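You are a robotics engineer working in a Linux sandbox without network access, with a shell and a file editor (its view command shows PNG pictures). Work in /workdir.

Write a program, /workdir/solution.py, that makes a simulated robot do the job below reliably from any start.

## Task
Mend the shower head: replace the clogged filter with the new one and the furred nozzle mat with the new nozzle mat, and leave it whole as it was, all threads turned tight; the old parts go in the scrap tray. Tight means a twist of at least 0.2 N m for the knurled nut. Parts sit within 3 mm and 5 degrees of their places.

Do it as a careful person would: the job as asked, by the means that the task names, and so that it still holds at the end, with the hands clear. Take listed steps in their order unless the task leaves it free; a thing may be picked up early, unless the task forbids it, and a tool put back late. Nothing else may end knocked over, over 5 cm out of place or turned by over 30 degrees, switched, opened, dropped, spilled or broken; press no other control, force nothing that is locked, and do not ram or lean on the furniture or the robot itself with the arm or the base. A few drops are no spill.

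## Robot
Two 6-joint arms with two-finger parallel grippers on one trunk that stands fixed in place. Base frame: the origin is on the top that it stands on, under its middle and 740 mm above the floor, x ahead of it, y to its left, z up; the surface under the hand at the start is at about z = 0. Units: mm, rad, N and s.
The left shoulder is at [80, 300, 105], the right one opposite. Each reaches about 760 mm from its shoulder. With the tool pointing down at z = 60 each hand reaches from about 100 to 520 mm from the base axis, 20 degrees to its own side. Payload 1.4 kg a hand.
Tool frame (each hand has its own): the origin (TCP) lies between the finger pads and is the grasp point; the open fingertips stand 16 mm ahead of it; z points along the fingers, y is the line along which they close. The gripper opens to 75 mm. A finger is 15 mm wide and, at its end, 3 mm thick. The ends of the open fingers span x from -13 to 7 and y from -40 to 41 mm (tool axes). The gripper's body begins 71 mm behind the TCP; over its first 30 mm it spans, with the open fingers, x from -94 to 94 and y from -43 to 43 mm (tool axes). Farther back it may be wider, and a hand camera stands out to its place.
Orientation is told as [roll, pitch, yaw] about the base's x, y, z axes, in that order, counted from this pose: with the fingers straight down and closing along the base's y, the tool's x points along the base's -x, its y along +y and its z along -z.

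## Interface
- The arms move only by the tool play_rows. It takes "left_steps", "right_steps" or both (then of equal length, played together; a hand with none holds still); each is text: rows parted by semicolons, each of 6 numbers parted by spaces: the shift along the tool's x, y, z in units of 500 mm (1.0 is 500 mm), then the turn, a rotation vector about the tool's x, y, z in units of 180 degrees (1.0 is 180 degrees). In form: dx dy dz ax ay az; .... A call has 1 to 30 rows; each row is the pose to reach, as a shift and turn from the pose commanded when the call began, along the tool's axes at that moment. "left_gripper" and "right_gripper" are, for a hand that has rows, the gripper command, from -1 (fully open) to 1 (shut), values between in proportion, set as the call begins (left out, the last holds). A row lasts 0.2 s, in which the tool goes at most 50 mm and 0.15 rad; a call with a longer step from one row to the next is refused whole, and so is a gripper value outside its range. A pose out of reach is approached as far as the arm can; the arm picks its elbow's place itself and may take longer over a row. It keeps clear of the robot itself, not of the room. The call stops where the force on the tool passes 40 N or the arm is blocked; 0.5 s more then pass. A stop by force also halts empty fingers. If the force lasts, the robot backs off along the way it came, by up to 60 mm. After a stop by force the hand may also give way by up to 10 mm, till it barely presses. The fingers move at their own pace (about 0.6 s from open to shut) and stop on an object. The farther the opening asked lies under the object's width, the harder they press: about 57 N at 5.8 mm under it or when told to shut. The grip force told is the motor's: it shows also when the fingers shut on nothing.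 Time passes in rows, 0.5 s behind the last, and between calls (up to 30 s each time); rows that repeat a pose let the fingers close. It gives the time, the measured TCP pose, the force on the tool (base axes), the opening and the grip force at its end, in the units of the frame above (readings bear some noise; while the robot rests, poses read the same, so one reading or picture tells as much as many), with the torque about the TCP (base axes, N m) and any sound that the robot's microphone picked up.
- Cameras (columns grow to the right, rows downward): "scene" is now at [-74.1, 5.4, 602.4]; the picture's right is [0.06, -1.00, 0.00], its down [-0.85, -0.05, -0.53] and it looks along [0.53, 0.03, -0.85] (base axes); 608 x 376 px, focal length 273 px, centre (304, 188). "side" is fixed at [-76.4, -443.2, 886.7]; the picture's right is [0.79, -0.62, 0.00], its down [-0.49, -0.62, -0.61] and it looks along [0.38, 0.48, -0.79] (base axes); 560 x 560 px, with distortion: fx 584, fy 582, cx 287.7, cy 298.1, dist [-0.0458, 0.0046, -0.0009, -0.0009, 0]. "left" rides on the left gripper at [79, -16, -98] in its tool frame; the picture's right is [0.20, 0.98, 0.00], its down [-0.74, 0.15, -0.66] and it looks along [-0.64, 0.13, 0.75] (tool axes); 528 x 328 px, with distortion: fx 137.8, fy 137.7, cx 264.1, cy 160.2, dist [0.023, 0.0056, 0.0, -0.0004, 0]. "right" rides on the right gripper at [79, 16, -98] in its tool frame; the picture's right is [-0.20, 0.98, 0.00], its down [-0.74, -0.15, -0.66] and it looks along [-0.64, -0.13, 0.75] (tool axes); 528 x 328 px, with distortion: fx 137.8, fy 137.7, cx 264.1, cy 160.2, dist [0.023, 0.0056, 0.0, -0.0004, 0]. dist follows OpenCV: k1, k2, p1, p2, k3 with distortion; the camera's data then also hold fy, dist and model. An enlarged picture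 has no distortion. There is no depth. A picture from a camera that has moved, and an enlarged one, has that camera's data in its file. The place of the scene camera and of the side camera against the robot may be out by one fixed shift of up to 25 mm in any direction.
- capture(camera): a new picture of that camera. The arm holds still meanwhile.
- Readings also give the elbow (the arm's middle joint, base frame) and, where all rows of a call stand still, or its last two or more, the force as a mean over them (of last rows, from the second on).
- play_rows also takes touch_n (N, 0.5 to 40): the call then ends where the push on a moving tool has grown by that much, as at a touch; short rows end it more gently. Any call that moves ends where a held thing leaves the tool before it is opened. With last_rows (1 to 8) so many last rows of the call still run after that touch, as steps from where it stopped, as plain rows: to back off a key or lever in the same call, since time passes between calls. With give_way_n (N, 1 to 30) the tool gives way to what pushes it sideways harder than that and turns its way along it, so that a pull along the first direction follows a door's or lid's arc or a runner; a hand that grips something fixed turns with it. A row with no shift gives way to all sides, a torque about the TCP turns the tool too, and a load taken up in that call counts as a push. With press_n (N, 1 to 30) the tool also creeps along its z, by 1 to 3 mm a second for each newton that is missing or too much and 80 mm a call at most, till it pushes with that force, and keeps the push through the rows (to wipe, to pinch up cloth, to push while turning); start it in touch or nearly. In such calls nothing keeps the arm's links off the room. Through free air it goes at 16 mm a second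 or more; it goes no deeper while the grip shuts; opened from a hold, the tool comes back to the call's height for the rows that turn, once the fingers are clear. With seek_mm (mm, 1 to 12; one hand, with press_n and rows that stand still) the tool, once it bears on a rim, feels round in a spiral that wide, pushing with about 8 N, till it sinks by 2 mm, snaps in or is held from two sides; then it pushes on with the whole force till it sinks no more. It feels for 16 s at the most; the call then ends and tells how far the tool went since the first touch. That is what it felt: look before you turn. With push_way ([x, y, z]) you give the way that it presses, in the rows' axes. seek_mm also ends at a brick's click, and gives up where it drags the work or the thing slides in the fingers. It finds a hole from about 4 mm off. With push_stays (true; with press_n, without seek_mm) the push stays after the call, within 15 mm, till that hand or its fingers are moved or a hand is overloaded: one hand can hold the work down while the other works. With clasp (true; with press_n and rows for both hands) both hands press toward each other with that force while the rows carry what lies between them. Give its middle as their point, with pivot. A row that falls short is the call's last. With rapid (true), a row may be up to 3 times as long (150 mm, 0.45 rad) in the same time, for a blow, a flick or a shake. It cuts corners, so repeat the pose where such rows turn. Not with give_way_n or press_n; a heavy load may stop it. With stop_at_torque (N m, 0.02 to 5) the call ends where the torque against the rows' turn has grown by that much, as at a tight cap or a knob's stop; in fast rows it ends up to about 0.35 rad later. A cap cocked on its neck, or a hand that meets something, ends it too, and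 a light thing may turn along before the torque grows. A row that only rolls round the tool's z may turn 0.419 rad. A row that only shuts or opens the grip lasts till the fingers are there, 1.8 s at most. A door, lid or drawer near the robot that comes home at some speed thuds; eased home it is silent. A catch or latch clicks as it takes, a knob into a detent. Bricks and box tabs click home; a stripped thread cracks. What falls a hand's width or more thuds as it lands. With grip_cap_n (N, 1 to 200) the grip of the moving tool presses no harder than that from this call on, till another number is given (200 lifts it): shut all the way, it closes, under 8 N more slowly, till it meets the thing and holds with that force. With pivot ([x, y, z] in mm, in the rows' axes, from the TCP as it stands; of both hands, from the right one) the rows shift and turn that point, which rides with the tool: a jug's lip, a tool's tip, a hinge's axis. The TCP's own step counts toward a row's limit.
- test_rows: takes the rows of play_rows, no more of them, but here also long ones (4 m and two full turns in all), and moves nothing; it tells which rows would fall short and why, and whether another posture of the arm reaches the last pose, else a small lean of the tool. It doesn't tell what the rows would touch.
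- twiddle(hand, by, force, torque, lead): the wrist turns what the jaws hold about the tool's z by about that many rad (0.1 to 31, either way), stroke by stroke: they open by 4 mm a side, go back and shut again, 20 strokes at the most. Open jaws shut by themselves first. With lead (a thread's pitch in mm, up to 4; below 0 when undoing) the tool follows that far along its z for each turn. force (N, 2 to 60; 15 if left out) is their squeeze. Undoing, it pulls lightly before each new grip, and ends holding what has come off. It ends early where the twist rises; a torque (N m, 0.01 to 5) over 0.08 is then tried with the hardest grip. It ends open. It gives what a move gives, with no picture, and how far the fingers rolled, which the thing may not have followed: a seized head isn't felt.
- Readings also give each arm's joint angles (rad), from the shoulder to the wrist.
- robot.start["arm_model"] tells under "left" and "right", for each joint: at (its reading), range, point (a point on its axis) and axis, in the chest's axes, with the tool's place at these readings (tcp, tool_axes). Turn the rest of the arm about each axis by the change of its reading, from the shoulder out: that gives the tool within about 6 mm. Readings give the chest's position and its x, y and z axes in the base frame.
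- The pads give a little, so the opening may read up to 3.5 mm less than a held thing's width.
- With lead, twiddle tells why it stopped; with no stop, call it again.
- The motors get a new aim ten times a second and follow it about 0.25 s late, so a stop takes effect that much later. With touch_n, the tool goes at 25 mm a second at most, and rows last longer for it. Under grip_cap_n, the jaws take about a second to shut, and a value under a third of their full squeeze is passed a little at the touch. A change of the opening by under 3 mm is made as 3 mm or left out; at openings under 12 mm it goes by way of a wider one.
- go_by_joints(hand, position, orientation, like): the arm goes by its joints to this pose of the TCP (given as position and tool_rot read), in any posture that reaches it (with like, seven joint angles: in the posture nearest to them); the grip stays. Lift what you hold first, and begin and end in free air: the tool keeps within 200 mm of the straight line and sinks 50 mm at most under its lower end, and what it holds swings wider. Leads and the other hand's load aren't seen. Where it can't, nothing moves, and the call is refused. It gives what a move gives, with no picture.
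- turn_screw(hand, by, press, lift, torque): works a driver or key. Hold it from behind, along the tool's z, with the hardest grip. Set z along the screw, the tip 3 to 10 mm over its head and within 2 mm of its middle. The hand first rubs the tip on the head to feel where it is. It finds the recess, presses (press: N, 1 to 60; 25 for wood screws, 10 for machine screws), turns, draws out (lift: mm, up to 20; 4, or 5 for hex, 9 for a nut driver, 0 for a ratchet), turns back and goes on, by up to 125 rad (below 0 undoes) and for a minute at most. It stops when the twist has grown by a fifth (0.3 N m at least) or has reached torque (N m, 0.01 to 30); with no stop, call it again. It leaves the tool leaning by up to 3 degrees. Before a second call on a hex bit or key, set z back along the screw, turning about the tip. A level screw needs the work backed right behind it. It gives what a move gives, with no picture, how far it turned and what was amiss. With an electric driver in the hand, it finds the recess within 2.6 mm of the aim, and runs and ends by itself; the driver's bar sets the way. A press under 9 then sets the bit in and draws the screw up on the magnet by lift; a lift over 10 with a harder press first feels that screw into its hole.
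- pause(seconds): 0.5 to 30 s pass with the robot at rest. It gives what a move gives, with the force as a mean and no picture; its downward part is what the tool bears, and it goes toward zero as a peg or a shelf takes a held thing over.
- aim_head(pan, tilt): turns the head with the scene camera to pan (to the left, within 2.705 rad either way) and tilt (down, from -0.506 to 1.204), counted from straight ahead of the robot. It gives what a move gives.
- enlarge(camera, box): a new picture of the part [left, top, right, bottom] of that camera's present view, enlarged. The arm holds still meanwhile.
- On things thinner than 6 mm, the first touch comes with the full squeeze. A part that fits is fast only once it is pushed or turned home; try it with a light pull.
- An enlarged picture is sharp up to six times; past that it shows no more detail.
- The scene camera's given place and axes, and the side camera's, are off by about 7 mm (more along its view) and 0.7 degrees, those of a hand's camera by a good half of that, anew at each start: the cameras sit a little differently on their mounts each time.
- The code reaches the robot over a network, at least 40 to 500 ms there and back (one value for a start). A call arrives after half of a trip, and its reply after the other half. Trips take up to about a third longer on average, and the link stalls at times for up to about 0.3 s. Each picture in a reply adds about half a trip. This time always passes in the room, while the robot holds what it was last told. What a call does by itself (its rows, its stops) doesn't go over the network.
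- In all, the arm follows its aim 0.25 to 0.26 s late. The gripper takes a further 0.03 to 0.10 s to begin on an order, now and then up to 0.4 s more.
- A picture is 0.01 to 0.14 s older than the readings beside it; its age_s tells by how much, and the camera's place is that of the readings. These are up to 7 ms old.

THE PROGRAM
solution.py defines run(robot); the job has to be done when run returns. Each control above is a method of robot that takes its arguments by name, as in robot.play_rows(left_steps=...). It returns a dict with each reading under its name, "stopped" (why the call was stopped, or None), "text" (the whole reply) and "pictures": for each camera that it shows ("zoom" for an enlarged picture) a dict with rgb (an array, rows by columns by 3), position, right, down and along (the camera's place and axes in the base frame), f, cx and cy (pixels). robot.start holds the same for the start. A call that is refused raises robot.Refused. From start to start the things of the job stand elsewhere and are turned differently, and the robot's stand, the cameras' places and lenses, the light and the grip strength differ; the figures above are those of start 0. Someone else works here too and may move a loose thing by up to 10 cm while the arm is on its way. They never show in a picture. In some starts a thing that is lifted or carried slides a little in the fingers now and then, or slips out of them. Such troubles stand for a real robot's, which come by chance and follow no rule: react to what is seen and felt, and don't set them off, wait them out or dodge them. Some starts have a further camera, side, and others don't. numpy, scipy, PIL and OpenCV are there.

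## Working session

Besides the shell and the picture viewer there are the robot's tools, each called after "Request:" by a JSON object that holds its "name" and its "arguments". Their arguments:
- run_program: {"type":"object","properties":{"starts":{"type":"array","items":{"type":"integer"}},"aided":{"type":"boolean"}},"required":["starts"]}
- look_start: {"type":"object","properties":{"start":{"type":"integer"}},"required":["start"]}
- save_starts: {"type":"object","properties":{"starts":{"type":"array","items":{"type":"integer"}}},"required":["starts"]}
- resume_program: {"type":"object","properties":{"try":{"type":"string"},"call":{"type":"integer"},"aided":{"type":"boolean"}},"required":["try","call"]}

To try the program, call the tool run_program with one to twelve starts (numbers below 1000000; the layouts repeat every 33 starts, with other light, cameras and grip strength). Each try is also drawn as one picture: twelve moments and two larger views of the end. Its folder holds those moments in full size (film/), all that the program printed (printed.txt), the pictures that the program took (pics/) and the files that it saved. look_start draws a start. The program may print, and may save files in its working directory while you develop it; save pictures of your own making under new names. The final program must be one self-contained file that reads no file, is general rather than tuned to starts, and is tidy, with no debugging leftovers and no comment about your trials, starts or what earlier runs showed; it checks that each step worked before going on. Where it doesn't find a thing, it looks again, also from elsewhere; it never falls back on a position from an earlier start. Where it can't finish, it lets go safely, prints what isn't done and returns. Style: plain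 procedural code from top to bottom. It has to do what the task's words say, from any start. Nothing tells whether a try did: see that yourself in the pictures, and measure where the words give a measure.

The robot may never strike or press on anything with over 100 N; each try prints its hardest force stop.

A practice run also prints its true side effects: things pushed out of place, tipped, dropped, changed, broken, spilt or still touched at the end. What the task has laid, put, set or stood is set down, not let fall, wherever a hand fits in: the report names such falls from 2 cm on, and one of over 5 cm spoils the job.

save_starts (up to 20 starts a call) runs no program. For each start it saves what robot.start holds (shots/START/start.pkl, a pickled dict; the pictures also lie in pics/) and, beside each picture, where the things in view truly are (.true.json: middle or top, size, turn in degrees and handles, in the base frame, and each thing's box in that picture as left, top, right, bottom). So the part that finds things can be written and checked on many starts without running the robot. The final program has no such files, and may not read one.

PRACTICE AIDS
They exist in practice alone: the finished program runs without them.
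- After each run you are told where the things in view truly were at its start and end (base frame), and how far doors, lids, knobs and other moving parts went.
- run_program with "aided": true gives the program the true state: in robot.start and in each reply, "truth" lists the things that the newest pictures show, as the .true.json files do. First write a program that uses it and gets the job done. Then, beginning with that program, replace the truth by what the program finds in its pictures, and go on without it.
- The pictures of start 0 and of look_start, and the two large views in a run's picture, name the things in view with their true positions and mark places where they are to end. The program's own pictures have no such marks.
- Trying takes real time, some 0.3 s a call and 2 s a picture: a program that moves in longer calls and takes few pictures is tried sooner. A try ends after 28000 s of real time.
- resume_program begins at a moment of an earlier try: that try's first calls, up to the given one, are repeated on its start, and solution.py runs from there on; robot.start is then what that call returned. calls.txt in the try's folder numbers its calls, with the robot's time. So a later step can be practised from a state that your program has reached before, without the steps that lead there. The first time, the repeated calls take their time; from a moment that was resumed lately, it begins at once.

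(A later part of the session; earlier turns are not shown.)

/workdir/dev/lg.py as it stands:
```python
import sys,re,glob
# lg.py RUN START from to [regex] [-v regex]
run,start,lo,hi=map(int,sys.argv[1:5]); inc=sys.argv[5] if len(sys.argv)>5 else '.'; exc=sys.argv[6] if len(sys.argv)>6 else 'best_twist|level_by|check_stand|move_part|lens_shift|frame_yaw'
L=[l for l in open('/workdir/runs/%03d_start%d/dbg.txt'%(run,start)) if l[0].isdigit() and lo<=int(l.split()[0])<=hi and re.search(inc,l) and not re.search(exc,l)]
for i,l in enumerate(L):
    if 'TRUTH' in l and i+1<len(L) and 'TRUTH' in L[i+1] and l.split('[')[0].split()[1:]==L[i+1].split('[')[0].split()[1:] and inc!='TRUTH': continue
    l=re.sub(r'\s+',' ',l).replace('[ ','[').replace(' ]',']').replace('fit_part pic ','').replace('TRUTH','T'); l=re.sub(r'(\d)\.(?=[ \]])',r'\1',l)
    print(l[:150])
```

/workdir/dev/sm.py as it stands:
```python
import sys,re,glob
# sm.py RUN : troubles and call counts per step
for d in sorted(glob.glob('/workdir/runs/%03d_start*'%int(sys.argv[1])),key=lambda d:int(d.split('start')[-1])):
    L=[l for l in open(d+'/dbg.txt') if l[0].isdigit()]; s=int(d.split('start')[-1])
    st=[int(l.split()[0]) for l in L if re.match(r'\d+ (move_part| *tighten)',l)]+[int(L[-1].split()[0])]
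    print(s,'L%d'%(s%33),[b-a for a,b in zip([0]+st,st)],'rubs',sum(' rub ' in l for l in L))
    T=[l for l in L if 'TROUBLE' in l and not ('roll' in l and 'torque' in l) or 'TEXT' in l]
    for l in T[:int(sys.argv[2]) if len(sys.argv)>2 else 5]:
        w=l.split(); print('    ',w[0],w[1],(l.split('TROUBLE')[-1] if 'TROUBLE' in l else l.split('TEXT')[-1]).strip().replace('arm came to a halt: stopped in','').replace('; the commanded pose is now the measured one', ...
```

Request:
{"name": "run_program", "arguments": {"starts": [28,45,6,26,10,27,31,46,9,22,20,29], "aided": true}}

```text
start 28: the program ran to its end; ended at 1108 s after 563 calls; force stops 0; side effects: none; picture: runs/028_start28/film.png
truly, at the start (base frame, mm): new filter middle [223.0, -303.0, 5.0], turned -41.0 degrees; new nozzle mat middle [108.0, 139.0, 8.0], turned -36.0 degrees; face frame middle [297.0, -150.0, 89.0], turned -45.0 degrees; knurled nut middle [297.0, -150.0, 105.0], turned -45.0 degrees; furred nozzle mat middle [297.0, -150.0, 85.0], turned -45.0 degrees; scrap tray top [456.0, -365.0, 4.0], turned -71.0 degrees; scrap tray middle [456.0, -365.0, 13.0], turned -71.0 degrees; shower head leaflet middle [444.0, 25.0, 133.0], turned -51.0 degrees
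truly, at the end (base frame, mm): new filter middle [298.0, -149.0, 73.0], turned -10.0 degrees; new nozzle mat middle [298.0, -149.0, 85.0], turned -164.0 degrees; face frame middle [298.0, -149.0, 89.0], turned -45.0 degrees; knurled nut middle [297.0, -150.0, 105.0], turned -40.0 degrees; clogged filter middle [439.0, -304.0, 9.0], turned -77.0 degrees; furred nozzle mat middle [466.0, -383.0, 12.0], turned -22.0 degrees; scrap tray top [456.0, -365.0, 4.0], turned -71.0 degrees; scrap tray middle [456.0, -365.0, 13.0], turned -71.0 degrees; shower head leaflet middle [451.0, -7.0, 133.0], turned -47.0 degrees
The shower head is mended.

start 45: the program ran to its end; ended at 1189 s after 521 calls; force stops 0; side effects: none; picture: runs/028_start45/film.png
truly, at the start (base frame, mm): new filter middle [137.0, -117.0, 5.0], turned 83.0 degrees; new nozzle mat middle [224.0, -27.0, 8.0], turned -149.0 degrees; face frame middle [348.0, -181.0, 89.0], turned -43.0 degrees; knurled nut middle [348.0, -181.0, 105.0], turned -43.0 degrees; furred nozzle mat middle [348.0, -181.0, 85.0], turned -43.0 degrees; scrap tray top [474.0, -342.0, 4.0], turned -4.0 degrees; scrap tray middle [474.0, -342.0, 13.0], turned -4.0 degrees; shower head leaflet middle [520.0, 127.0, 133.0], turned -53.0 degrees
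truly, at the end (base frame, mm): new filter middle [348.0, -180.0, 73.0], turned -21.0 degrees; new nozzle mat middle [348.0, -180.0, 85.0], turned -164.0 degrees; face frame middle [348.0, -180.0, 89.0], turned -44.0 degrees; knurled nut middle [348.0, -181.0, 105.0], turned 20.0 degrees; clogged filter middle [410.0, -338.0, 9.0], turned -10.0 degrees; furred nozzle mat middle [495.0, -345.0, 12.0], turned -68.0 degrees; scrap tray top [474.0, -342.0, 4.0], turned -4.0 degrees; scrap tray middle [474.0, -342.0, 13.0], turned -4.0 degrees; shower head leaflet middle [520.0, 127.0, 133.0], turned -53.0 degrees
The shower head is mended.

start 6: the program ran to its end; ended at 2217 s after 1012 calls; force stops 0; side effects: none; picture: runs/028_start6/film.png
truly, at the start (base frame, mm): new filter middle [422.0, 22.0, 5.0], turned 101.0 degrees; new nozzle mat middle [327.0, 231.0, 8.0], turned -20.0 degrees; face frame middle [297.0, 16.0, 89.0], turned -84.0 degrees; knurled nut middle [297.0, 16.0, 105.0], turned -84.0 degrees; furred nozzle mat middle [297.0, 16.0, 85.0], turned -84.0 degrees; scrap tray top [261.0, -227.0, 4.0], turned -55.0 degrees; scrap tray middle [261.0, -227.0, 13.0], turned -55.0 degrees; shower head leaflet middle [614.0, -40.0, 133.0], turned -91.0 degrees
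truly, at the end (base frame, mm): new filter middle [182.0, -53.0, 5.0], turned -84.0 degrees; new nozzle mat middle [327.0, 231.0, 8.0], turned -20.0 degrees; face frame middle [276.0, 401.0, 8.0], turned -20.0 degrees; knurled nut middle [220.0, 171.0, 8.0], turned -2.0 degrees; clogged filter middle [297.0, -281.0, 9.0], turned 45.0 degrees; furred nozzle mat middle [247.0, -211.0, 12.0], turned -110.0 degrees; scrap tray top [261.0, -227.0, 4.0], turned -55.0 degrees; scrap tray middle [261.0, -227.0, 13.0], turned -55.0 degrees
Not done: fitting the new filter, fitting the new mat, refitting the frame, tightening the nut, because the new filter does not stay in one place.

start 26: the program ran to its end; ended at 1844 s after 833 calls; force stops 0; side effects: none; picture: runs/028_start26/film.png
truly, at the start (base frame, mm): new filter middle [385.0, -31.0, 5.0], turned 121.0 degrees; new nozzle mat middle [229.0, 228.0, 8.0], turned 135.0 degrees; face frame middle [260.0, 41.0, 89.0], turned -90.0 degrees; knurled nut middle [260.0, 41.0, 105.0], turned -90.0 degrees; furred nozzle mat middle [260.0, 41.0, 85.0], turned -90.0 degrees; scrap tray top [295.0, -233.0, 4.0], turned -117.0 degrees; scrap tray middle [295.0, -233.0, 13.0], turned -117.0 degrees; shower head leaflet middle [572.0, 27.0, 133.0], turned -98.0 degrees
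truly, at the end (base frame, mm): new filter middle [234.0, 53.0, 73.0], turned -133.0 degrees; new nozzle mat middle [245.0, 209.0, 8.0], turned 113.0 degrees; face frame middle [260.0, 41.0, 86.0], turned -90.0 degrees; knurled nut middle [260.0, 41.0, 102.0], turned 97.0 degrees; clogged filter middle [323.0, -179.0, 9.0], turned -156.0 degrees; furred nozzle mat middle [285.0, -256.0, 12.0], turned -135.0 degrees; scrap tray top [295.0, -233.0, 4.0], turned -117.0 degrees; scrap tray middle [295.0, -233.0, 13.0], turned -117.0 degrees; shower head leaflet middle [572.0, 27.0, 133.0], turned -98.0 degrees
The shower head is mended.

start 10: the program ran to its end; ended at 1188 s after 553 calls; force stops 0; side effects: none; picture: runs/028_start10/film.png
truly, at the start (base frame, mm): new filter middle [100.0, -22.0, 5.0], turned 53.0 degrees; new nozzle mat middle [159.0, 171.0, 8.0], turned 5.0 degrees; face frame middle [272.0, -69.0, 89.0], turned -86.0 degrees; knurled nut middle [272.0, -69.0, 105.0], turned -86.0 degrees; furred nozzle mat middle [272.0, -69.0, 85.0], turned -86.0 degrees; scrap tray top [271.0, -295.0, 4.0], turned -106.0 degrees; scrap tray middle [271.0, -295.0, 13.0], turned -106.0 degrees; shower head leaflet middle [542.0, -32.0, 133.0], turned -101.0 degrees
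truly, at the end (base frame, mm): new filter middle [272.0, -69.0, 73.0], turned -17.0 degrees; new nozzle mat middle [272.0, -69.0, 85.0], turned -87.0 degrees; face frame middle [271.0, -69.0, 89.0], turned -87.0 degrees; knurled nut middle [272.0, -69.0, 105.0], turned 80.0 degrees; clogged filter middle [287.0, -234.0, 9.0], turned -156.0 degrees; furred nozzle mat middle [261.0, -318.0, 12.0], turned -138.0 degrees; scrap tray top [271.0, -295.0, 4.0], turned -106.0 degrees; scrap tray middle [271.0, -295.0, 13.0], turned -106.0 degrees; shower head leaflet middle [542.0, -32.0, 133.0], turned -101.0 degrees
The shower head is mended.

start 27: the program ran to its end; ended at 496 s after 229 calls; force stops 11, the hardest at 57 N; side effects: rose old mat is still touched; picture: runs/028_start27/film.png
truly, at the start (base frame, mm): new filter middle [188.0, 34.0, 5.0], turned -96.0 degrees; new nozzle mat middle [262.0, 196.0, 8.0], turned -83.0 degrees; face frame middle [291.0, 54.0, 89.0], turned -84.0 degrees; knurled nut middle [291.0, 54.0, 105.0], turned -84.0 degrees; furred nozzle mat middle [291.0, 54.0, 85.0], turned -84.0 degrees; scrap tray top [256.0, -129.0, 4.0], turned -45.0 degrees; scrap tray middle [256.0, -129.0, 13.0], turned -45.0 degrees; shower head leaflet middle [520.0, 46.0, 133.0], turned -81.0 degrees
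truly, at the end (base frame, mm): new filter middle [188.0, 34.0, 5.0], turned -96.0 degrees; new nozzle mat middle [262.0, 196.0, 8.0], turned -83.0 degrees; face frame middle [391.0, 408.0, 8.0], turned -24.0 degrees; knurled nut middle [326.0, 315.0, 8.0], turned 29.0 degrees; furred nozzle mat middle [291.0, 55.0, 106.0], turned -43.0 degrees; scrap tray top [256.0, -129.0, 4.0], turned -45.0 degrees; scrap tray middle [256.0, -129.0, 13.0], turned -45.0 degrees; shower head leaflet middle [520.0, 46.0, 133.0], turned -81.0 degrees
Not done: scrapping the furred mat, scrapping the clogged filter, fitting the new filter, fitting the new mat, refitting the frame, tightening the nut, because the right arm came to a halt: stopped in row 4 (right hand): the force on the tool passed its limit at 42 N (the readings are from after the stop); the commanded pose is now the measured one.
The right hand is not back in its place: the right arm came to a halt: stopped in row 4 (right hand): the force on the tool passed its limit at 50 N (the readings are from after the stop); the commanded pose is now the measured one.

start 31: the program ran to its end; ended at 991 s after 514 calls; force stops 0; side effects: none; picture: runs/028_start31/film.png
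truly, at the start (base frame, mm): new filter middle [65.0, 148.0, 5.0], turned -55.0 degrees; new nozzle mat middle [295.0, 255.0, 8.0], turned -52.0 degrees; face frame middle [260.0, 44.0, 89.0], turned -96.0 degrees; knurled nut middle [260.0, 44.0, 105.0], turned -96.0 degrees; furred nozzle mat middle [260.0, 44.0, 85.0], turned -96.0 degrees; scrap tray top [290.0, -158.0, 4.0], turned -86.0 degrees; scrap tray middle [290.0, -158.0, 13.0], turned -86.0 degrees; shower head leaflet middle [623.0, 123.0, 133.0], turned -99.0 degrees
truly, at the end (base frame, mm): new filter middle [261.0, 44.0, 73.0], turned -5.0 degrees; new nozzle mat middle [260.0, 44.0, 85.0], turned -95.0 degrees; face frame middle [261.0, 44.0, 89.0], turned -96.0 degrees; knurled nut middle [260.0, 44.0, 105.0], turned -39.0 degrees; clogged filter middle [284.0, -92.0, 9.0], turned -151.0 degrees; furred nozzle mat middle [287.0, -181.0, 12.0], turned -127.0 degrees; scrap tray top [287.0, -158.0, 4.0], turned -85.0 degrees; scrap tray middle [287.0, -158.0, 13.0], turned -85.0 degrees; shower head leaflet middle [623.0, 123.0, 133.0], turned -99.0 degrees
The shower head is mended.

start 46: the program ran to its end; ended at 1004 s after 492 calls; force stops 0; side effects: none; picture: runs/028_start46/film.png
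truly, at the start (base frame, mm): new filter middle [244.0, -75.0, 5.0], turned 122.0 degrees; new nozzle mat middle [251.0, -330.0, 8.0], turned 31.0 degrees; face frame middle [347.0, -217.0, 89.0], turned -44.0 degrees; knurled nut middle [347.0, -217.0, 105.0], turned -44.0 degrees; furred nozzle mat middle [347.0, -217.0, 85.0], turned -44.0 degrees; scrap tray top [477.0, -463.0, 4.0], turned -21.0 degrees; scrap tray middle [477.0, -463.0, 13.0], turned -21.0 degrees; shower head leaflet middle [513.0, -61.0, 133.0], turned -43.0 degrees
truly, at the end (base frame, mm): new filter middle [346.0, -218.0, 73.0], turned 16.0 degrees; new nozzle mat middle [347.0, -217.0, 85.0], turned 75.0 degrees; face frame middle [346.0, -217.0, 89.0], turned -44.0 degrees; knurled nut middle [347.0, -217.0, 105.0], turned 59.0 degrees; clogged filter middle [415.0, -442.0, 9.0], turned -17.0 degrees; furred nozzle mat middle [497.0, -472.0, 12.0], turned -80.0 degrees; scrap tray top [477.0, -463.0, 4.0], turned -21.0 degrees; scrap tray middle [477.0, -463.0, 13.0], turned -21.0 degrees; shower head leaflet middle [513.0, -61.0, 133.0], turned -43.0 degrees
The shower head is mended.

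start 9: the program ran to its end; ended at 1060 s after 498 calls; force stops 0; side effects: none; picture: runs/028_start9/film.png
truly, at the start (base frame, mm): new filter middle [353.0, 89.0, 5.0], turned 23.0 degrees; new nozzle mat middle [376.0, 342.0, 8.0], turned -73.0 degrees; face frame middle [258.0, 36.0, 89.0], turned -85.0 degrees; knurled nut middle [258.0, 36.0, 105.0], turned -85.0 degrees; furred nozzle mat middle [258.0, 36.0, 85.0], turned -85.0 degrees; scrap tray top [299.0, -191.0, 4.0], turned -104.0 degrees; scrap tray middle [299.0, -191.0, 13.0], turned -104.0 degrees; shower head leaflet middle [618.0, 34.0, 133.0], turned -85.0 degrees
truly, at the end (base frame, mm): new filter middle [258.0, 36.0, 73.0], turned -26.0 degrees; new nozzle mat middle [258.0, 35.0, 85.0], turned -146.0 degrees; face frame middle [258.0, 36.0, 89.0], turned -85.0 degrees; knurled nut middle [258.0, 36.0, 105.0], turned -46.0 degrees; clogged filter middle [316.0, -127.0, 9.0], turned -146.0 degrees; furred nozzle mat middle [292.0, -214.0, 12.0], turned -122.0 degrees; scrap tray top [299.0, -191.0, 4.0], turned -104.0 degrees; scrap tray middle [299.0, -191.0, 13.0], turned -104.0 degrees
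The shower head is mended.

start 22: the program ran to its end; ended at 1051 s after 499 calls; force stops 0; side effects: none; picture: runs/028_start22/film.png
truly, at the start (base frame, mm): new filter middle [302.0, -113.0, 5.0], turned 4.0 degrees; new nozzle mat middle [227.0, -367.0, 8.0], turned -142.0 degrees; face frame middle [125.0, -123.0, 89.0], turned 88.0 degrees; knurled nut middle [125.0, -123.0, 105.0], turned 88.0 degrees; furred nozzle mat middle [125.0, -123.0, 85.0], turned 88.0 degrees; scrap tray top [226.0, 109.0, 4.0], turned 86.0 degrees; scrap tray middle [226.0, 109.0, 13.0], turned 86.0 degrees
truly, at the end (base frame, mm): new filter middle [125.0, -123.0, 73.0], turned -69.0 degrees; new nozzle mat middle [125.0, -123.0, 85.0], turned -31.0 degrees; face frame middle [125.0, -123.0, 89.0], turned 87.0 degrees; knurled nut middle [125.0, -123.0, 105.0], turned -81.0 degrees; clogged filter middle [221.0, 41.0, 9.0], turned 173.0 degrees; furred nozzle mat middle [226.0, 131.0, 12.0], turned 86.0 degrees; scrap tray top [226.0, 109.0, 4.0], turned 86.0 degrees; scrap tray middle [226.0, 109.0, 13.0], turned 86.0 degrees
The shower head is mended.

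start 20: the program ran to its end; ended at 1129 s after 578 calls; force stops 0; side effects: none; picture: runs/028_start20/film.png
truly, at the start (base frame, mm): new filter middle [268.0, -110.0, 5.0], turned -115.0 degrees; new nozzle mat middle [310.0, 172.0, 8.0], turned -24.0 degrees; face frame middle [202.0, -52.0, 89.0], turned -96.0 degrees; knurled nut middle [202.0, -52.0, 105.0], turned -96.0 degrees; furred nozzle mat middle [202.0, -52.0, 85.0], turned -96.0 degrees; scrap tray top [245.0, -288.0, 4.0], turned -115.0 degrees; scrap tray middle [245.0, -288.0, 13.0], turned -115.0 degrees; shower head leaflet middle [540.0, -61.0, 133.0], turned -102.0 degrees
truly, at the end (base frame, mm): new filter middle [202.0, -53.0, 73.0], turned -77.0 degrees; new nozzle mat middle [202.0, -53.0, 85.0], turned -96.0 degrees; face frame middle [202.0, -52.0, 89.0], turned -91.0 degrees; knurled nut middle [202.0, -52.0, 105.0], turned -98.0 degrees; clogged filter middle [270.0, -231.0, 9.0], turned -176.0 degrees; furred nozzle mat middle [236.0, -304.0, 12.0], turned -155.0 degrees; scrap tray top [245.0, -288.0, 4.0], turned -115.0 degrees; scrap tray middle [245.0, -288.0, 13.0], turned -115.0 degrees; shower head leaflet middle [540.0, -61.0, 133.0], turned -102.0 degrees
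The shower head is mended.

start 29: the program ran to its end; ended at 1120 s after 547 calls; force stops 0; side effects: none; picture: runs/028_start29/film.png
truly, at the start (base frame, mm): new filter middle [416.0, 163.0, 5.0], turned -133.0 degrees; new nozzle mat middle [211.0, 146.0, 8.0], turned -63.0 degrees; face frame middle [273.0, -7.0, 89.0], turned -86.0 degrees; knurled nut middle [273.0, -7.0, 105.0], turned -86.0 degrees; furred nozzle mat middle [273.0, -7.0, 85.0], turned -86.0 degrees; scrap tray top [349.0, -237.0, 4.0], turned -79.0 degrees; scrap tray middle [349.0, -237.0, 13.0], turned -79.0 degrees; shower head leaflet middle [638.0, -53.0, 133.0], turned -90.0 degrees
truly, at the end (base frame, mm): new filter middle [272.0, -8.0, 73.0], turned 83.0 degrees; new nozzle mat middle [272.0, -8.0, 85.0], turned -85.0 degrees; face frame middle [272.0, -8.0, 89.0], turned 34.0 degrees; knurled nut middle [273.0, -7.0, 105.0], turned -41.0 degrees; clogged filter middle [337.0, -174.0, 9.0], turned -143.0 degrees; furred nozzle mat middle [351.0, -260.0, 12.0], turned -127.0 degrees; scrap tray top [349.0, -237.0, 4.0], turned -79.0 degrees; scrap tray middle [349.0, -237.0, 13.0], turned -79.0 degrees
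The shower head is mended.
```

```bash
cd /workdir/dev && python3 sm.py 28 3 | cut -c1-220
```

```text
6 L6 [32, 112, 60, 39, 30, 734] rubs 0
     169 go_over the left  row 16 (left hand): the held thing left the tool
     285 pick_up the new filter is not where it was thought to be
     333 pick_up the new filter does not stay in one place
9 L9 [32, 112, 33, 37, 30, 61, 49, 41, 32, 65] rubs 4
     257 pick_up the new filter is not where it was thought to be
10 L10 [32, 115, 40, 30, 29, 78, 84, 42, 30, 66] rubs 3
20 L20 [39, 120, 40, 33, 30, 79, 85, 41, 34, 70] rubs 3
22 L22 [39, 111, 36, 32, 31, 43, 44, 34, 53, 69] rubs 2
     387 TEXT ['heard: thud']
     387 start_nut the right  row 25 (right hand): the held thing left the tool
26 L26 [39, 114, 55, 38, 30, 57, 44, 206, 151, 94] rubs 26
     164 take_off the left  row 6 (left hand): the held thing left the tool
     546 mount the frame does not go onto the stud
     599 TEXT ['heard: thud']
27 L27 [32, 116, 38, 42] rubs 0
     206 take_off the right  row 13 (right hand): the force on the tool passed its limit at 40 N (the readings are from after the stop)
     208 go_over the right  row 4 (right hand): the force on the tool passed its limit at 44 N (the readings are from after the stop)
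     210 go_over the right  row 4 (right hand): the force on the tool passed its limit at 42 N (the readings are from after the stop)
28 L28 [46, 119, 37, 41, 31, 47, 83, 35, 50, 68] rubs 3
     454 start_nut the right  row 14 (right hand): the held thing left the tool
29 L29 [32, 110, 33, 34, 30, 89, 40, 41, 56, 75] rubs 3
31 L31 [32, 113, 37, 37, 30, 79, 44, 36, 33, 67] rubs 2
45 L12 [53, 119, 37, 33, 28, 49, 41, 38, 46, 71] rubs 3
46 L13 [32, 114, 37, 38, 34, 45, 43, 38, 34, 71] rubs 2
```

```bash
cd /workdir/dev && python3 lg.py 28 6 273 380 . 'level_by|check_stand|lens_shift|frame_yaw|rated' | head -90
```

```text
273 fit_tray pic [256 -236 0] 260 arr -> {0.93 [256 -236 0] 2.09} 
273 sight_tray R -> True 
273 move_part new filter mount 
273 choose_taker L new filter -> R 
273 pick_up R new filter 
275 go_over R new filter [382 -566 0] [0 0 1] -> 1.90 
277 filter [382 -566 4] 60 20 -> fit[327.6 -558.2 57.3] tilt[0 0.4] 0.00 
277 filter [382 -566 4] 60 42.00 ASKEW -> fit[441.5 -542.7 8.8] tilt[42.5 40.8] 0.35 
279 go_over R new filter [382 -566 0] [0 0 1] -> 1.02 
281 filter [382 -566 4] 60 20 -> fit[390.1 -617.8 -8.7] tilt[0.8 -2] 0.06 
281 filter [382 -566 4] 60 42.00 ASKEW -> fit[443.3 -599.7 11.3] tilt[55.3 -33.7] 0.32 
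283 go_over R new filter [382 -566 0] [0 0 1] -> 0.15 
285 filter [382 -566 4] 60 20 -> fit[367.8 -548 73.6] tilt[-2.3 -1] 0.00 
285 filter [382 -566 4] 60 42.00 ASKEW -> fit[385.4 -613.9 30.9] tilt[19.4 7.6] 0.26 
285 pick_up R new filter TROUBLE the new filter is not where it was thought to be 
285 recover new filter 
285 find (new filter) 
287 spot new filter pic -> [430 32 0] 
287 choose_taker L new filter -> L 
287 pick_up L new filter 
289 go_over L new filter [430 32 0] [0 0 1] -> -0.58 
291 filter [430 32 4] 60 20 -> fit[377.1 29 2.5] tilt[0.1 7.3] 0.96 
293 go_over L new filter [377.1 29 2.5] [0 0 1] -> 0.88 
295 filter [377.1 29 4] 60 20 -> fit[377.5 23.4 6.6] tilt[-2.6 7.8] 0.96 
297 filter [377.5 23.4 6.6] 25 8 -> fit[390.7 25.6 8.4] tilt[-2.4 8.1] 0.80 
299 go_over L new filter [377.5 23.4 6.6] [0 0 1] -> 0.44 
301 filter [377.5 23.4 4] 60 20 -> fit[375.4 25.8 3.3] tilt[-1.4 7.7] 0.93 
303 filter [375.4 25.8 3.3] 25 8 -> fit[390.1 28.3 7.2] tilt[-1.7 8.8] 0.81 
305 go_over L new filter [375.4 25.8 3.3] [0 0 1] -> 1.46 
307 filter [375.4 25.8 4] 60 20 -> fit[375.8 23.6 3.7] tilt[-2.4 7.5] 0.95 
309 filter [375.8 23.6 3.7] 25 8 -> fit[389.3 26.1 1.3] tilt[-1.5 7.9] 0.73 
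312 go_over L new filter [375.8 23.6 3.7] [0 0 1] -> -0.73 
314 filter [375.8 23.6 4] 60 20 -> fit[376.3 33 -2.1] tilt[0.4 7.3] 0.93 
316 filter [376.3 33 -2.1] 25 8 -> fit[390.5 33.2 -2.7] tilt[0.8 8] 0.81 
319 go_over L new filter [376.3 33 -2.1] [0 0 1] -> 1.90 
321 filter [376.3 33 4] 60 20 -> fit[378.9 20.8 5] tilt[-2.6 6.9] 0.90 
323 go_over L new filter [378.9 20.8 5] [0 0 1] -> 1.90 
325 filter [378.9 20.8 4] 60 20 -> fit[375.5 24 2.1] tilt[-1.9 7.7] 0.96 
327 filter [375.5 24 2.1] 25 8 -> fit[389.7 26.7 -0.3] tilt[-2.6 8.1] 0.79 
329 go_over L new filter [375.5 24 2.1] [0 0 1] -> -0.00 
331 filter [375.5 24 4] 60 20 -> fit[375.5 29.9 -0] tilt[-0.5 7.8] 0.92 
333 filter [375.5 29.9 -0] 25 8 -> fit[392.4 31.9 1.4] tilt[-0.1 8.1] 0.73 
333 pick_up L new filter TROUBLE the new filter does not stay in one place 
333 recover new filter 
333 choose_taker L new filter -> R 
333 pick_up R new filter 
337 go_over R new filter [375.5 29.9 0] [0 0 1] -> -1.17 
339 filter [375.5 29.9 4] 60 20 -> fit[413.6 14.9 4.5] tilt[0.2 0.8] 0.87 
341 go_over R new filter [413.6 14.9 4.5] [0 0 1] -> -1.46 
343 filter [413.6 14.9 4] 60 20 -> fit[418.8 15 5.1] tilt[0.4 0.2] 0.92 
345 filter [418.8 15 5.1] 25 8 -> fit[419.4 14.5 2.8] tilt[-0.7 -0.4] 0.83 
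348 settle R [419.4 14.6 24.8] -1.46 1.50 -> at[419.6 16 25.8] F[1 0 -0] Tz0.01 o62.1 g0 
352 settle R [419.4 14.6 4.8] -1.46 1.00 -> at[419.8 14 4.9] F[-2 -2 1] Tz-0.02 o62.1 g0 
353 T new filter [421, 21, 5, 101, 0] 
353 grasp R new filter [419.4 14.6 4.8] -1.46 -> at[419.6 15.1 5.2] F[0 1 1] Tz0.00 o42.7 g55 
354 T new filter [423, 22, 29, 101, 1] 
355 filter [420.4 15.3 26.6] 12 8 -> fit[419 16 26.3] tilt[-0.1 -0.7] 0.74 
355 check_grip R -> tip[2 -0.5 18.3] lean[0 0] spin209.1 
355 set_aside R (L) 
356 free_spot new filter (R L) -> [184 -60 0] 
360 T new filter [189, -54, 141, 97, 0] 
360 go_over R new filter [184 -60 0] -> -1.90 
361 filter [186.1 -59.5 138.9] 12 8 -> fit[185.7 -59 139.8] tilt[-0.1 0.1] 0.69 
361 check_grip R -> tip[2.6 -0.4 17.4] lean[0 0] spin209.1 
368 T new filter [188, -56, 5, 97, 0] 
370 sink R [184 -60 18] -1.90 -30.00 -> 3.32 at[184 -59.2 3.6] F[0 0 2] Tz-0.04 o42.7 g55 
372 choose_taker L new filter -> L 
372 pick_up L new filter 
375 go_over L new filter [184 -59.2 0] [0 0 1] -> -0.00 
377 filter [184 -59.2 4] 60 20 -> fit[151.1 -27.4 10.9] tilt[3.6 6.3] 0.96 
379 go_over L new filter [151.1 -27.4 10.9] [0 0 1] -> -0.00 
```

```bash
cd /workdir/dev && python3 lg.py 28 6 0 204 'level_by|TRUTH face|TROUBLE|fit_part pic frame|go_over' 'xxx' | head -60
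```

```text
1 T face frame [297, 16, 89, -84, 0] 
23 level_by L fit[292.6 13.1 81.3] tilt[-2.4 1.4] 0.83 -> [298.1 24.1 81.7] [0.9 2.6] 
25 level_by L fit[299.2 24.7 82.2] tilt[0.2 0.3] 0.89 -> [300.8 23.5 82] [0.5 2.8] 
131 go_over L nut [220 176 0] -> 1.46 
147 frame [300 23 81.4] 4 0 -> fit[299.9 23.3 81.7] tilt[-0.1 0.4] 0.78 
147 frame [300 23 85.4] 4 0 -> fit[299.9 23.3 81.7] tilt[-0.1 0.4] 0.76 
169 T face frame [284, 209, 16, -66, 8] 
169 go_over L frame [272 384 0] TROUBLE the left arm came to a halt: stopped in row 16 (left hand): the held thing left the tool; the commanded pose i
173 go_over L frame [282.9 237.8 0] [0 0 1] -> 0.44 
175 frame [282.9 237.8 4] 60 20 -> fit[284.5 216.3 7.8] tilt[4.2 -6.3] 0.76 
175 level_by L fit[284.5 216.3 7.8] tilt[4.2 -6.3] 0.76 1.00 -> [253.9 201.4 16.8] [5.9 -2.6] 
177 go_over L frame [253.9 201.4 16.8] [0 0 1] -> 1.02 
179 frame [253.9 201.4 4] 60 20 -> fit[250.9 204.8 11.3] tilt[0.4 0.1] 0.85 
179 level_by L fit[250.9 204.8 11.3] tilt[0.4 0.1] 0.85 1.00 -> [251.6 203.2 11.4] [5.7 -3] 
181 frame [251.6 203.2 11.4] 25 8 -> fit[254 204.7 11.1] tilt[-0.1 -0] 0.80 
181 level_by L fit[254 204.7 11.1] tilt[-0.1 -0] 0.80 1.00 -> [253.9 205.2 11] [5.7 -2.8] 
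188 T face frame [282, 210, 34, -66, 8] 
189 frame [252 205 29.1] 12 8 -> fit[254.1 206.9 29.9] tilt[0.1 0.2] 0.76 
192 T face frame [272, 399, 49, -19, 7] 
192 go_over L frame [260 380 0] -> 1.02 
193 T face frame [272, 399, 48, -19, 7] 
193 frame [257.3 379 44.2] 12 8 -> fit[257.1 379.5 44.1] tilt[-0.2 0.6] 0.77 
203 T face frame [276, 401, 8, -20, 0] 
```

```bash
cd /workdir/dev && python3 lg.py 28 26 276 400 . 'level_by|lens_shift|frame_yaw|rated|settle' | head -100
```

```text
276 fit_tray pic [296 -240 0] 260 arr -> {0.90 [296 -236 0] 1.10} 
276 sight_tray R -> True 
276 move_part new filter mount 
276 choose_taker L new filter -> L 
276 pick_up L new filter 
279 go_over L new filter [378 -36 0] [0 0 1] -> -0.73 
281 filter [378 -36 4] 60 20 -> fit[373.2 -32.9 5.8] tilt[0.2 0] 0.92 
283 filter [373.2 -32.9 5.8] 25 8 -> fit[373.9 -32.5 3.6] tilt[0.3 -0.2] 0.90 
295 T new filter [385, -31, 6, 120, 0] 
295 grasp L new filter [373.9 -32.5 5.6] -0.73 -> at[373.2 -32.7 6.3] F[-1 1 0] Tz-0.02 o41.6 g51 
297 T new filter [386, -32, 30, 120, 1] 
297 filter [374.3 -32.3 27.2] 12 8 -> fit[375 -33 29.2] tilt[0.4 -0.2] 0.70 
297 check_grip L -> tip[-0.2 0.7 15.9] lean[0 0] spin-15.1 
297 mount L 
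298 T new filter [261, 41, 126, -136, 1] 
299 filter [251.9 40 126] 12 8 -> fit[250.2 39 125.1] tilt[0.5 3.6] 0.67 
299 check_grip L -> tip[1.7 0.2 16.9] lean[0 0] spin-15.1 
304 T new filter [262, 41, 112, -136, 0] 
305 sink L [250.6 38.7 114.3] 1.20 67.79 -> 110.62 at[251.4 38.9 111.1] F[-0 -1 0] Tz0.00 o41.2 g50 
306 T new filter [265, 41, 112, -136, 0] 
306 rub L [250.6 38.7 107.6] 1.20 -> at[253.5 37.8 110.8] F[-1 1 0] Tz-0.05 o41.2 g51 
309 T new filter [264, 42, 112, -136, 0] 
309 sink L [250.6 38.7 109.8] 1.20 67.79 -> 110.87 at[251.8 39.1 111] F[0 2 -2] Tz-0.04 o41.2 g50 
310 T new filter [260, 41, 109, -136, 1] 
310 rub L [250.6 38.7 107.9] 1.20 -> at[249.6 38.2 108.1] F[1 -1 0] Tz-0.02 o41.2 g50 
314 T new filter [260, 41, 102, -137, 0] 
315 sink L [250.6 38.7 107.1] 1.20 67.79 -> 100.78 at[250.1 38.6 100.9] F[-1 0 -0] Tz-0.03 o41.2 g49 
316 T new filter [260, 41, 99, -139, 1] 
316 rub L [250.6 38.7 97.8] 1.20 -> at[250 38.3 97.3] F[0 -1 0] Tz-0.05 o40.6 g47 
326 T new filter [260, 41, 73, -140, 0] 
328 sink L [250.6 38.7 96.3] 1.20 67.79 -> 71.35 at[250.3 39.1 71.5] F[-2 2 -1] Tz-0.01 o40.3 g46 
330 check_stand L 
333 bowl [250.6 38.7 69.8] 4 0 -> fit[249.7 38.4 69.6] tilt[-0.2 0.2] 0.90 
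333 mat [250.6 38.7 79.8] 4 0 -> fit[248.5 37.8 79.9] tilt[-0.1 0.7] 0.55 
333 frame [250.6 38.7 82.8] 4 0 -> fit[244.3 35.9 85.3] tilt[-0.5 0] 0.40 
333 mat [250.6 38.7 98.8] 4 0 -> fit[248.9 40.7 94.7] tilt[3.6 1.9] 0.22 
333 frame [250.6 38.7 86.8] 4 0 -> fit[244.8 36 84.1] tilt[3.5 -8] 0.31 
333 filter [250.6 38.7 69.8] 4 0 -> fit[248.8 38 73.1] tilt[-0.4 1] 0.88 
333 filter [250.6 38.7 98.8] 4 0 -> fit[243 34.2 108.3] tilt[0.9 -2.9] 0.12 
333 move_part new mat mount 
333 choose_taker L new mat -> L 
333 pick_up L new mat 
335 go_over L new mat [216 228 0] [0 0 1] -> 1.17 
337 mat [216 228 4] 60 20 -> fit[219.2 227.1 1.4] tilt[0.4 0.5] 0.72 
339 mat [221.8 225.4 1.3] 25 8 -> fit[221.1 224.8 1.1] tilt[-0.3 0] 0.74 
346 T new nozzle mat [228, 228, 8, 135, 0] 
346 grasp L new mat [221.2 226.1 6.4] 1.17 -> at[220.1 225.5 5.7] F[-0 -0 1] Tz-0.03 o23.1 g51 
347 T new nozzle mat [226, 228, 29, 135, 0] 
348 mat [217.3 225.7 22.1] 12 8 -> fit[218.7 226.6 23.2] tilt[0.1 0.1] 0.76 
348 check_grip L -> tip[-1.1 -0.4 20.4] lean[0.2 -0.3] spin4.1 
348 mount L 
349 T new nozzle mat [259, 40, 132, 90, 0] 
350 mat [247.9 37.4 126.1] 12 8 -> fit[248.1 38.1 126] tilt[-0.2 0.4] 0.75 
350 check_grip L -> tip[-1.4 0.2 20.4] lean[0.3 0] spin64.0 
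361 T new nozzle mat [259, 40, 105, 90, 1] 
363 sink L [249.8 38.4 114.2] 0.91 76.67 -> 98.93 at[249.4 39 99.1] F[-5 4 -3] Tz0.03 o22.8 g51 
364 T new nozzle mat [260, 41, 101, 90, 1] 
364 rub L [249.8 38.4 95.9] 0.91 -> at[250.1 38.8 95.4] F[1 -1 0] Tz-0.02 o22.8 g51 
369 T new nozzle mat [259, 41, 86, 90, 1] 
372 sink L [249.8 38.4 94.4] 0.91 76.67 -> 80.11 at[249.6 39 80.4] F[-0 0 -2] Tz0.02 o22.8 g51 
373 T new nozzle mat [260, 41, 86, 90, 0] 
374 check_stand L 
377 bowl [250.3 38.6 69.7] 4 0 -> fit[249.5 38.4 70.3] tilt[1.6 -0.3] 0.48 
377 mat [250.3 38.6 79.7] 4 0 -> fit[248.5 38.3 80.9] tilt[-0.4 0.8] 0.71 
377 frame [250.3 38.6 82.7] 4 0 -> fit[247.2 37.4 91.8] tilt[-2 6.1] 0.26 
377 mat [250.3 38.6 98.7] 4 0 -> fit[247.1 36.7 97] tilt[1.9 -9.1] 0.20 
377 frame [250.3 38.6 86.7] 4 0 -> fit[247 37.3 92.2] tilt[-2 6.3] 0.26 
377 move_part frame mount 
377 choose_taker L frame -> L 
377 pick_up L frame 
379 go_over L frame [350.7 308 0] [0 0 1] -> 1.17 
381 frame [350.7 308 4] 60 20 -> fit[350 308.5 1.5] tilt[-1 0.7] 0.67 
383 frame [355.2 314.5 0.7] 25 8 -> fit[354.3 312.8 0.3] tilt[0.5 0.2] 0.59 
389 T face frame [359, 307, 8, -45, 0] 
389 grasp L frame [355.2 310.9 9.1] 1.17 -> at[354.3 311 9.4] F[-1 -1 0] Tz0.01 o32.7 g51 
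390 T face frame [358, 307, 26, -45, 1] 
391 frame [353.3 310.2 19.7] 12 8 -> fit[353 309.1 19.1] tilt[0.1 0] 0.56 
391 check_grip L -> tip[1.6 -0.1 25.1] lean[0.6 -0.5] spin-22.6 
391 mount L 
392 T face frame [261, 41, 133, -90, 1] 
393 frame [252.2 38.8 127.4] 12 8 -> fit[251.4 38.6 127.3] tilt[0.4 -0.4] 0.57 
393 check_grip L -> tip[2.4 0.1 25.2] lean[0.2 -1] spin-22.3 
400 T face frame [260, 42, 93, -90, 2] 
```

```bash
cd /workdir/dev && python3 lg.py 28 26 400 470 'TRUTH|sink|rub' xx | head -40;  python3 lg.py 28 26 520 760 . 'level_by|lens_shift|frame_yaw|rated|settle|rub|sink| 4 0 ' | head -90
```

```text
402 T face frame [260, 42, 93, -90, 1] 
402 sink L [250.5 38.8 102.3] 1.37 77.97 -> 90.52 at[250.7 39.9 90.8] F[-1 1 -1] Tz0.01 o32.3 g49 
403 T face frame [260, 41, 90, -90, 1] 
403 rub L [250.5 38.8 87.5] 1.37 -> at[250.4 38.7 87.6] F[2 -2 -0] Tz0.00 o32.3 g49 
404 T new nozzle mat [260, 41, 85, 90, 0] 
404 T face frame [260, 41, 89, -90, 0] 
406 sink L [250.5 38.8 86.6] 1.37 77.97 -> 86.45 at[250.8 39.5 86.5] F[-1 1 -1] Tz0.06 o32.3 g49 
407 T new filter [259, 40, 73, -141, 0] 
407 T new nozzle mat [260, 41, 86, 90, 1] 
407 T face frame [260, 41, 89, -90, 1] 
407 rub L [250.5 38.8 83.5] 1.37 -> at[250.6 38.3 86.9] F[0 0 1] Tz-0.01 o32.3 g49 
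409 T new nozzle mat [260, 41, 86, 90, 0] 
409 T face frame [260, 41, 89, -90, 0] 
410 sink L [250.5 38.8 85.9] 1.37 77.97 -> 86.65 at[250.5 38.7 87] F[0 0 -0] Tz-0.02 o32.3 g49 
411 T new nozzle mat [260, 41, 85, 90, 0] 
411 rub L [250.5 38.8 83.7] 1.37 -> at[249.7 38.4 86.7] F[3 -2 1] Tz0.00 o32.3 g49 
414 sink L [250.5 38.8 85.7] 1.37 77.97 -> 86.13 at[249.6 38.9 86.9] F[-2 2 -3] Tz-0.01 o32.3 g49 
415 T new nozzle mat [259, 41, 87, 90, 0] 
415 T face frame [259, 41, 90, -90, 0] 
416 T new nozzle mat [259, 41, 86, 90, 0] 
416 T face frame [259, 41, 89, -90, 0] 
417 T new nozzle mat [259, 41, 85, 90, 0] 
419 sink L [249.7 39.5 89.1] 1.37 77.97 -> 86.25 at[249.4 38.7 86.6] F[2 -1 0] Tz-0.01 o32.3 g49 
420 T new filter [259, 41, 73, -141, 0] 
420 T new nozzle mat [260, 41, 86, 90, 0] 
420 T face frame [260, 41, 89, -90, 0] 
420 rub L [249.7 39.5 83.3] 1.37 -> at[250.1 38.3 86.5] F[1 0 -1] Tz0.00 o32.3 g49 
422 T new nozzle mat [260, 41, 86, 90, 0] 
423 T new filter [259, 40, 73, -141, 0] 
423 sink L [249.7 39.5 85.5] 1.37 77.97 -> 86.58 at[250.1 39.1 86.7] F[-3 4 -2] Tz0.00 o32.3 g49 
424 T new filter [260, 41, 73, -141, 0] 
424 T new nozzle mat [260, 41, 85, 90, 0] 
424 rub L [249.7 39.5 83.6] 1.37 -> at[250.3 39.5 86.5] F[-3 3 -2] Tz0.05 o32.3 g49 
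425 T new filter [260, 40, 73, -141, 0] 
427 sink L [249.7 39.5 85.5] 1.37 77.97 -> 86.18 at[250.7 39.4 86.3] F[-0 2 -0] Tz0.02 o32.3 g49 
428 T new nozzle mat [260, 41, 86, 90, 1] 
429 T face frame [260, 41, 89, -90, 1] 
431 T new nozzle mat [260, 41, 85, 90, 0] 
431 T face frame [260, 41, 89, -90, 0] 
432 T new filter [259, 41, 73, -141, 0] 
521 T new filter [259, 41, 73, -141, 1] 
521 T new nozzle mat [259, 41, 86, 90, 1] 
521 T face frame [259, 41, 89, -90, 1] 
522 T new filter [259, 41, 73, -141, 0] 
522 T new nozzle mat [259, 41, 86, 90, 0] 
522 T face frame [259, 41, 89, -90, 0] 
524 T new filter [260, 41, 73, -142, 0] 
524 T new nozzle mat [260, 41, 86, 90, 0] 
524 T face frame [260, 41, 89, -90, 0] 
528 T new filter [259, 41, 73, -142, 1] 
528 T new nozzle mat [259, 41, 86, 90, 0] 
528 T face frame [259, 41, 89, -90, 1] 
529 T new filter [259, 41, 73, -142, 0] 
531 T face frame [259, 41, 89, -90, 0] 
531 set_aside L 
532 free_spot frame (L) -> [236 208 0] 
534 T new filter [234, 52, 73, -133, 0] 
534 T new nozzle mat [244, 209, 86, 113, 1] 
534 T face frame [244, 209, 90, -67, 1] 
534 go_over L frame [236 208 0] -> 1.32 
535 frame [235.8 208.2 87.3] 12 8 -> fit[235.4 208.8 83.4] tilt[-0 0.8] 0.61 
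535 check_grip L -> tip[2.2 0.7 29.1] lean[0 -0.3] spin-22.0 
536 T new nozzle mat [244, 209, 22, 113, 0] 
536 T face frame [244, 209, 26, -67, 0] 
537 T new nozzle mat [245, 209, 20, 113, 0] 
537 T face frame [245, 209, 23, -67, 0] 
538 T new nozzle mat [244, 209, 17, 113, 0] 
538 T face frame [244, 209, 20, -67, 0] 
539 T new nozzle mat [245, 209, 14, 113, 0] 
539 T face frame [245, 209, 17, -67, 0] 
540 T new nozzle mat [245, 209, 11, 113, 0] 
540 T face frame [245, 209, 14, -67, 0] 
541 T new nozzle mat [245, 209, 8, 113, 0] 
541 T face frame [245, 209, 11, -67, 0] 
545 T new nozzle mat [245, 209, 8, 113, 0] 
546 mount L TROUBLE the frame does not go onto the stud 
546 recover frame 
546 choose_taker L frame -> L 
546 pick_up L frame 
548 go_over L frame [235 208 0] [0 0 1] -> 1.32 
550 frame [235 208 4] 60 20 -> fit[235.3 207.8 4.9] tilt[-1 0.1] 0.76 
552 frame [235.5 212.3 4.4] 25 8 -> fit[236.1 211.8 3.9] tilt[0.4 0] 0.61 
559 T new nozzle mat [245, 209, 7, 113, 0] 
559 grasp L frame [236.4 210.2 12.6] 1.32 -> at[236.7 209.4 13.7] F[-0 -0 1] Tz0.01 o32.7 g50 
560 T new nozzle mat [245, 209, 8, 113, 0] 
560 T face frame [244, 209, 31, -67, 0] 
561 frame [235.2 209.3 25.1] 12 8 -> fit[235.2 210.1 24.2] tilt[0 0.3] 0.62 
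561 check_grip L -> tip[-0.1 0.5 25.4] lean[0.1 0.1] spin-22.8 
561 mount L 
562 T face frame [261, 39, 134, -90, 1] 
563 frame [251.5 37.2 127.5] 12 8 -> fit[251 37.2 127.8] tilt[0.7 0.5] 0.56 
563 check_grip L -> tip[0.3 0.7 25.2] lean[-0.8 -0.1] spin-23.3 
575 T face frame [260, 41, 86, -90, 0] 
580 check_stand L 
583 move_part nut fasten 
583 choose_taker L nut -> L 
583 pick_up L nut 
585 go_over L nut [340.7 185.1 0] [0 0 1] -> 0.73 
587 nut [340.7 185.1 4] 60 8 -> fit[337.1 184.9 4.6] tilt[0.4 2.1] 0.96 
589 nut [337.1 184.9 4.6] 25 8 -> fit[338.1 184.5 2] tilt[-1.4 1.7] 0.99 
589 is_upturned fit[338.1 184.5 2] tilt[-1.4 1.7] 0.99 -> False 
596 T knurled nut [349, 186, 8, -29, 0] 
596 grasp L nut [338.1 184.5 4.5] 0.73 -> at[339.5 183.6 4.7] F[0 0 0] Tz-0.01 o25.7 g51 
597 T knurled nut [350, 186, 27, -29, 0] 
598 nut [339.4 184.2 21.8] 12 8 -> fit[340.8 184.7 19.6] tilt[-0.8 0.1] 0.88 
598 check_grip L -> tip[-1.1 0 20.7] lean[0 0] spin-23.3 
598 start_nut L 
599 T knurled nut [387, 105, 13, 143, 85] 
599 STOPPED stopped in row 15 (left hand): the held thing left the tool; the commanded pose is now the measured one 
599 TEXT ['heard: thud'] 
599 start_nut L TROUBLE the left arm came to a halt: stopped in row 15 (left hand): the held thing left the tool; the commanded pose is now the measur
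599 recover nut 
601 choose_taker L nut -> L 
601 pick_up L nut 
603 go_over L nut [327.2 161.7 0] [0 0 1] -> 0.58 
605 nut [327.2 161.7 4] 60 8 -> fit[386.3 102.3 -8.5] tilt[-0.3 -1.1] 0.27 
605 fit_lying_nut pic [327.2 161.7 4] 60 -> fit[378.4 104.5 0] tilt[0 0] 0.87 
607 go_over L nut [378.4 104.5 -0] [0 0 1] -> 1.90 
609 nut [378.4 104.5 4] 60 8 -> fit[376.6 98.9 9.3] tilt[-1 0.9] 0.30 
609 fit_lying_nut pic [378.4 104.5 4] 60 -> fit[377.3 104.4 0] tilt[0 0] 0.84 
611 nut [377.3 104.4 -0] 25 8 -> fit[377.1 107.5 -3.5] tilt[0.5 0.3] 0.60 
611 fit_lying_nut pic [377.3 104.4 -0] 25 -> fit[384.1 101.7 0] tilt[0 0] 0.25 
617 recover nut 
617 choose_taker L nut -> L 
617 pick_up L nut 
620 go_over L nut [377.1 107.5 0] [0 0 1] -> -0.88 
622 nut [377.1 107.5 4] 60 8 -> fit[377.7 101.7 -5.2] tilt[1.2 -2.8] 0.47 
622 fit_lying_nut pic [377.1 107.5 4] 60 -> fit[374.5 100.3 0] tilt[0 0] 0.90 
624 nut [374.5 100.3 -0] 25 8 -> fit[377.8 95.8 -6.6] tilt[-0.6 5.2] 0.55 
624 fit_lying_nut pic [374.5 100.3 -0] 25 -> fit[375.2 100.2 0] tilt[0 0] 0.39 
```

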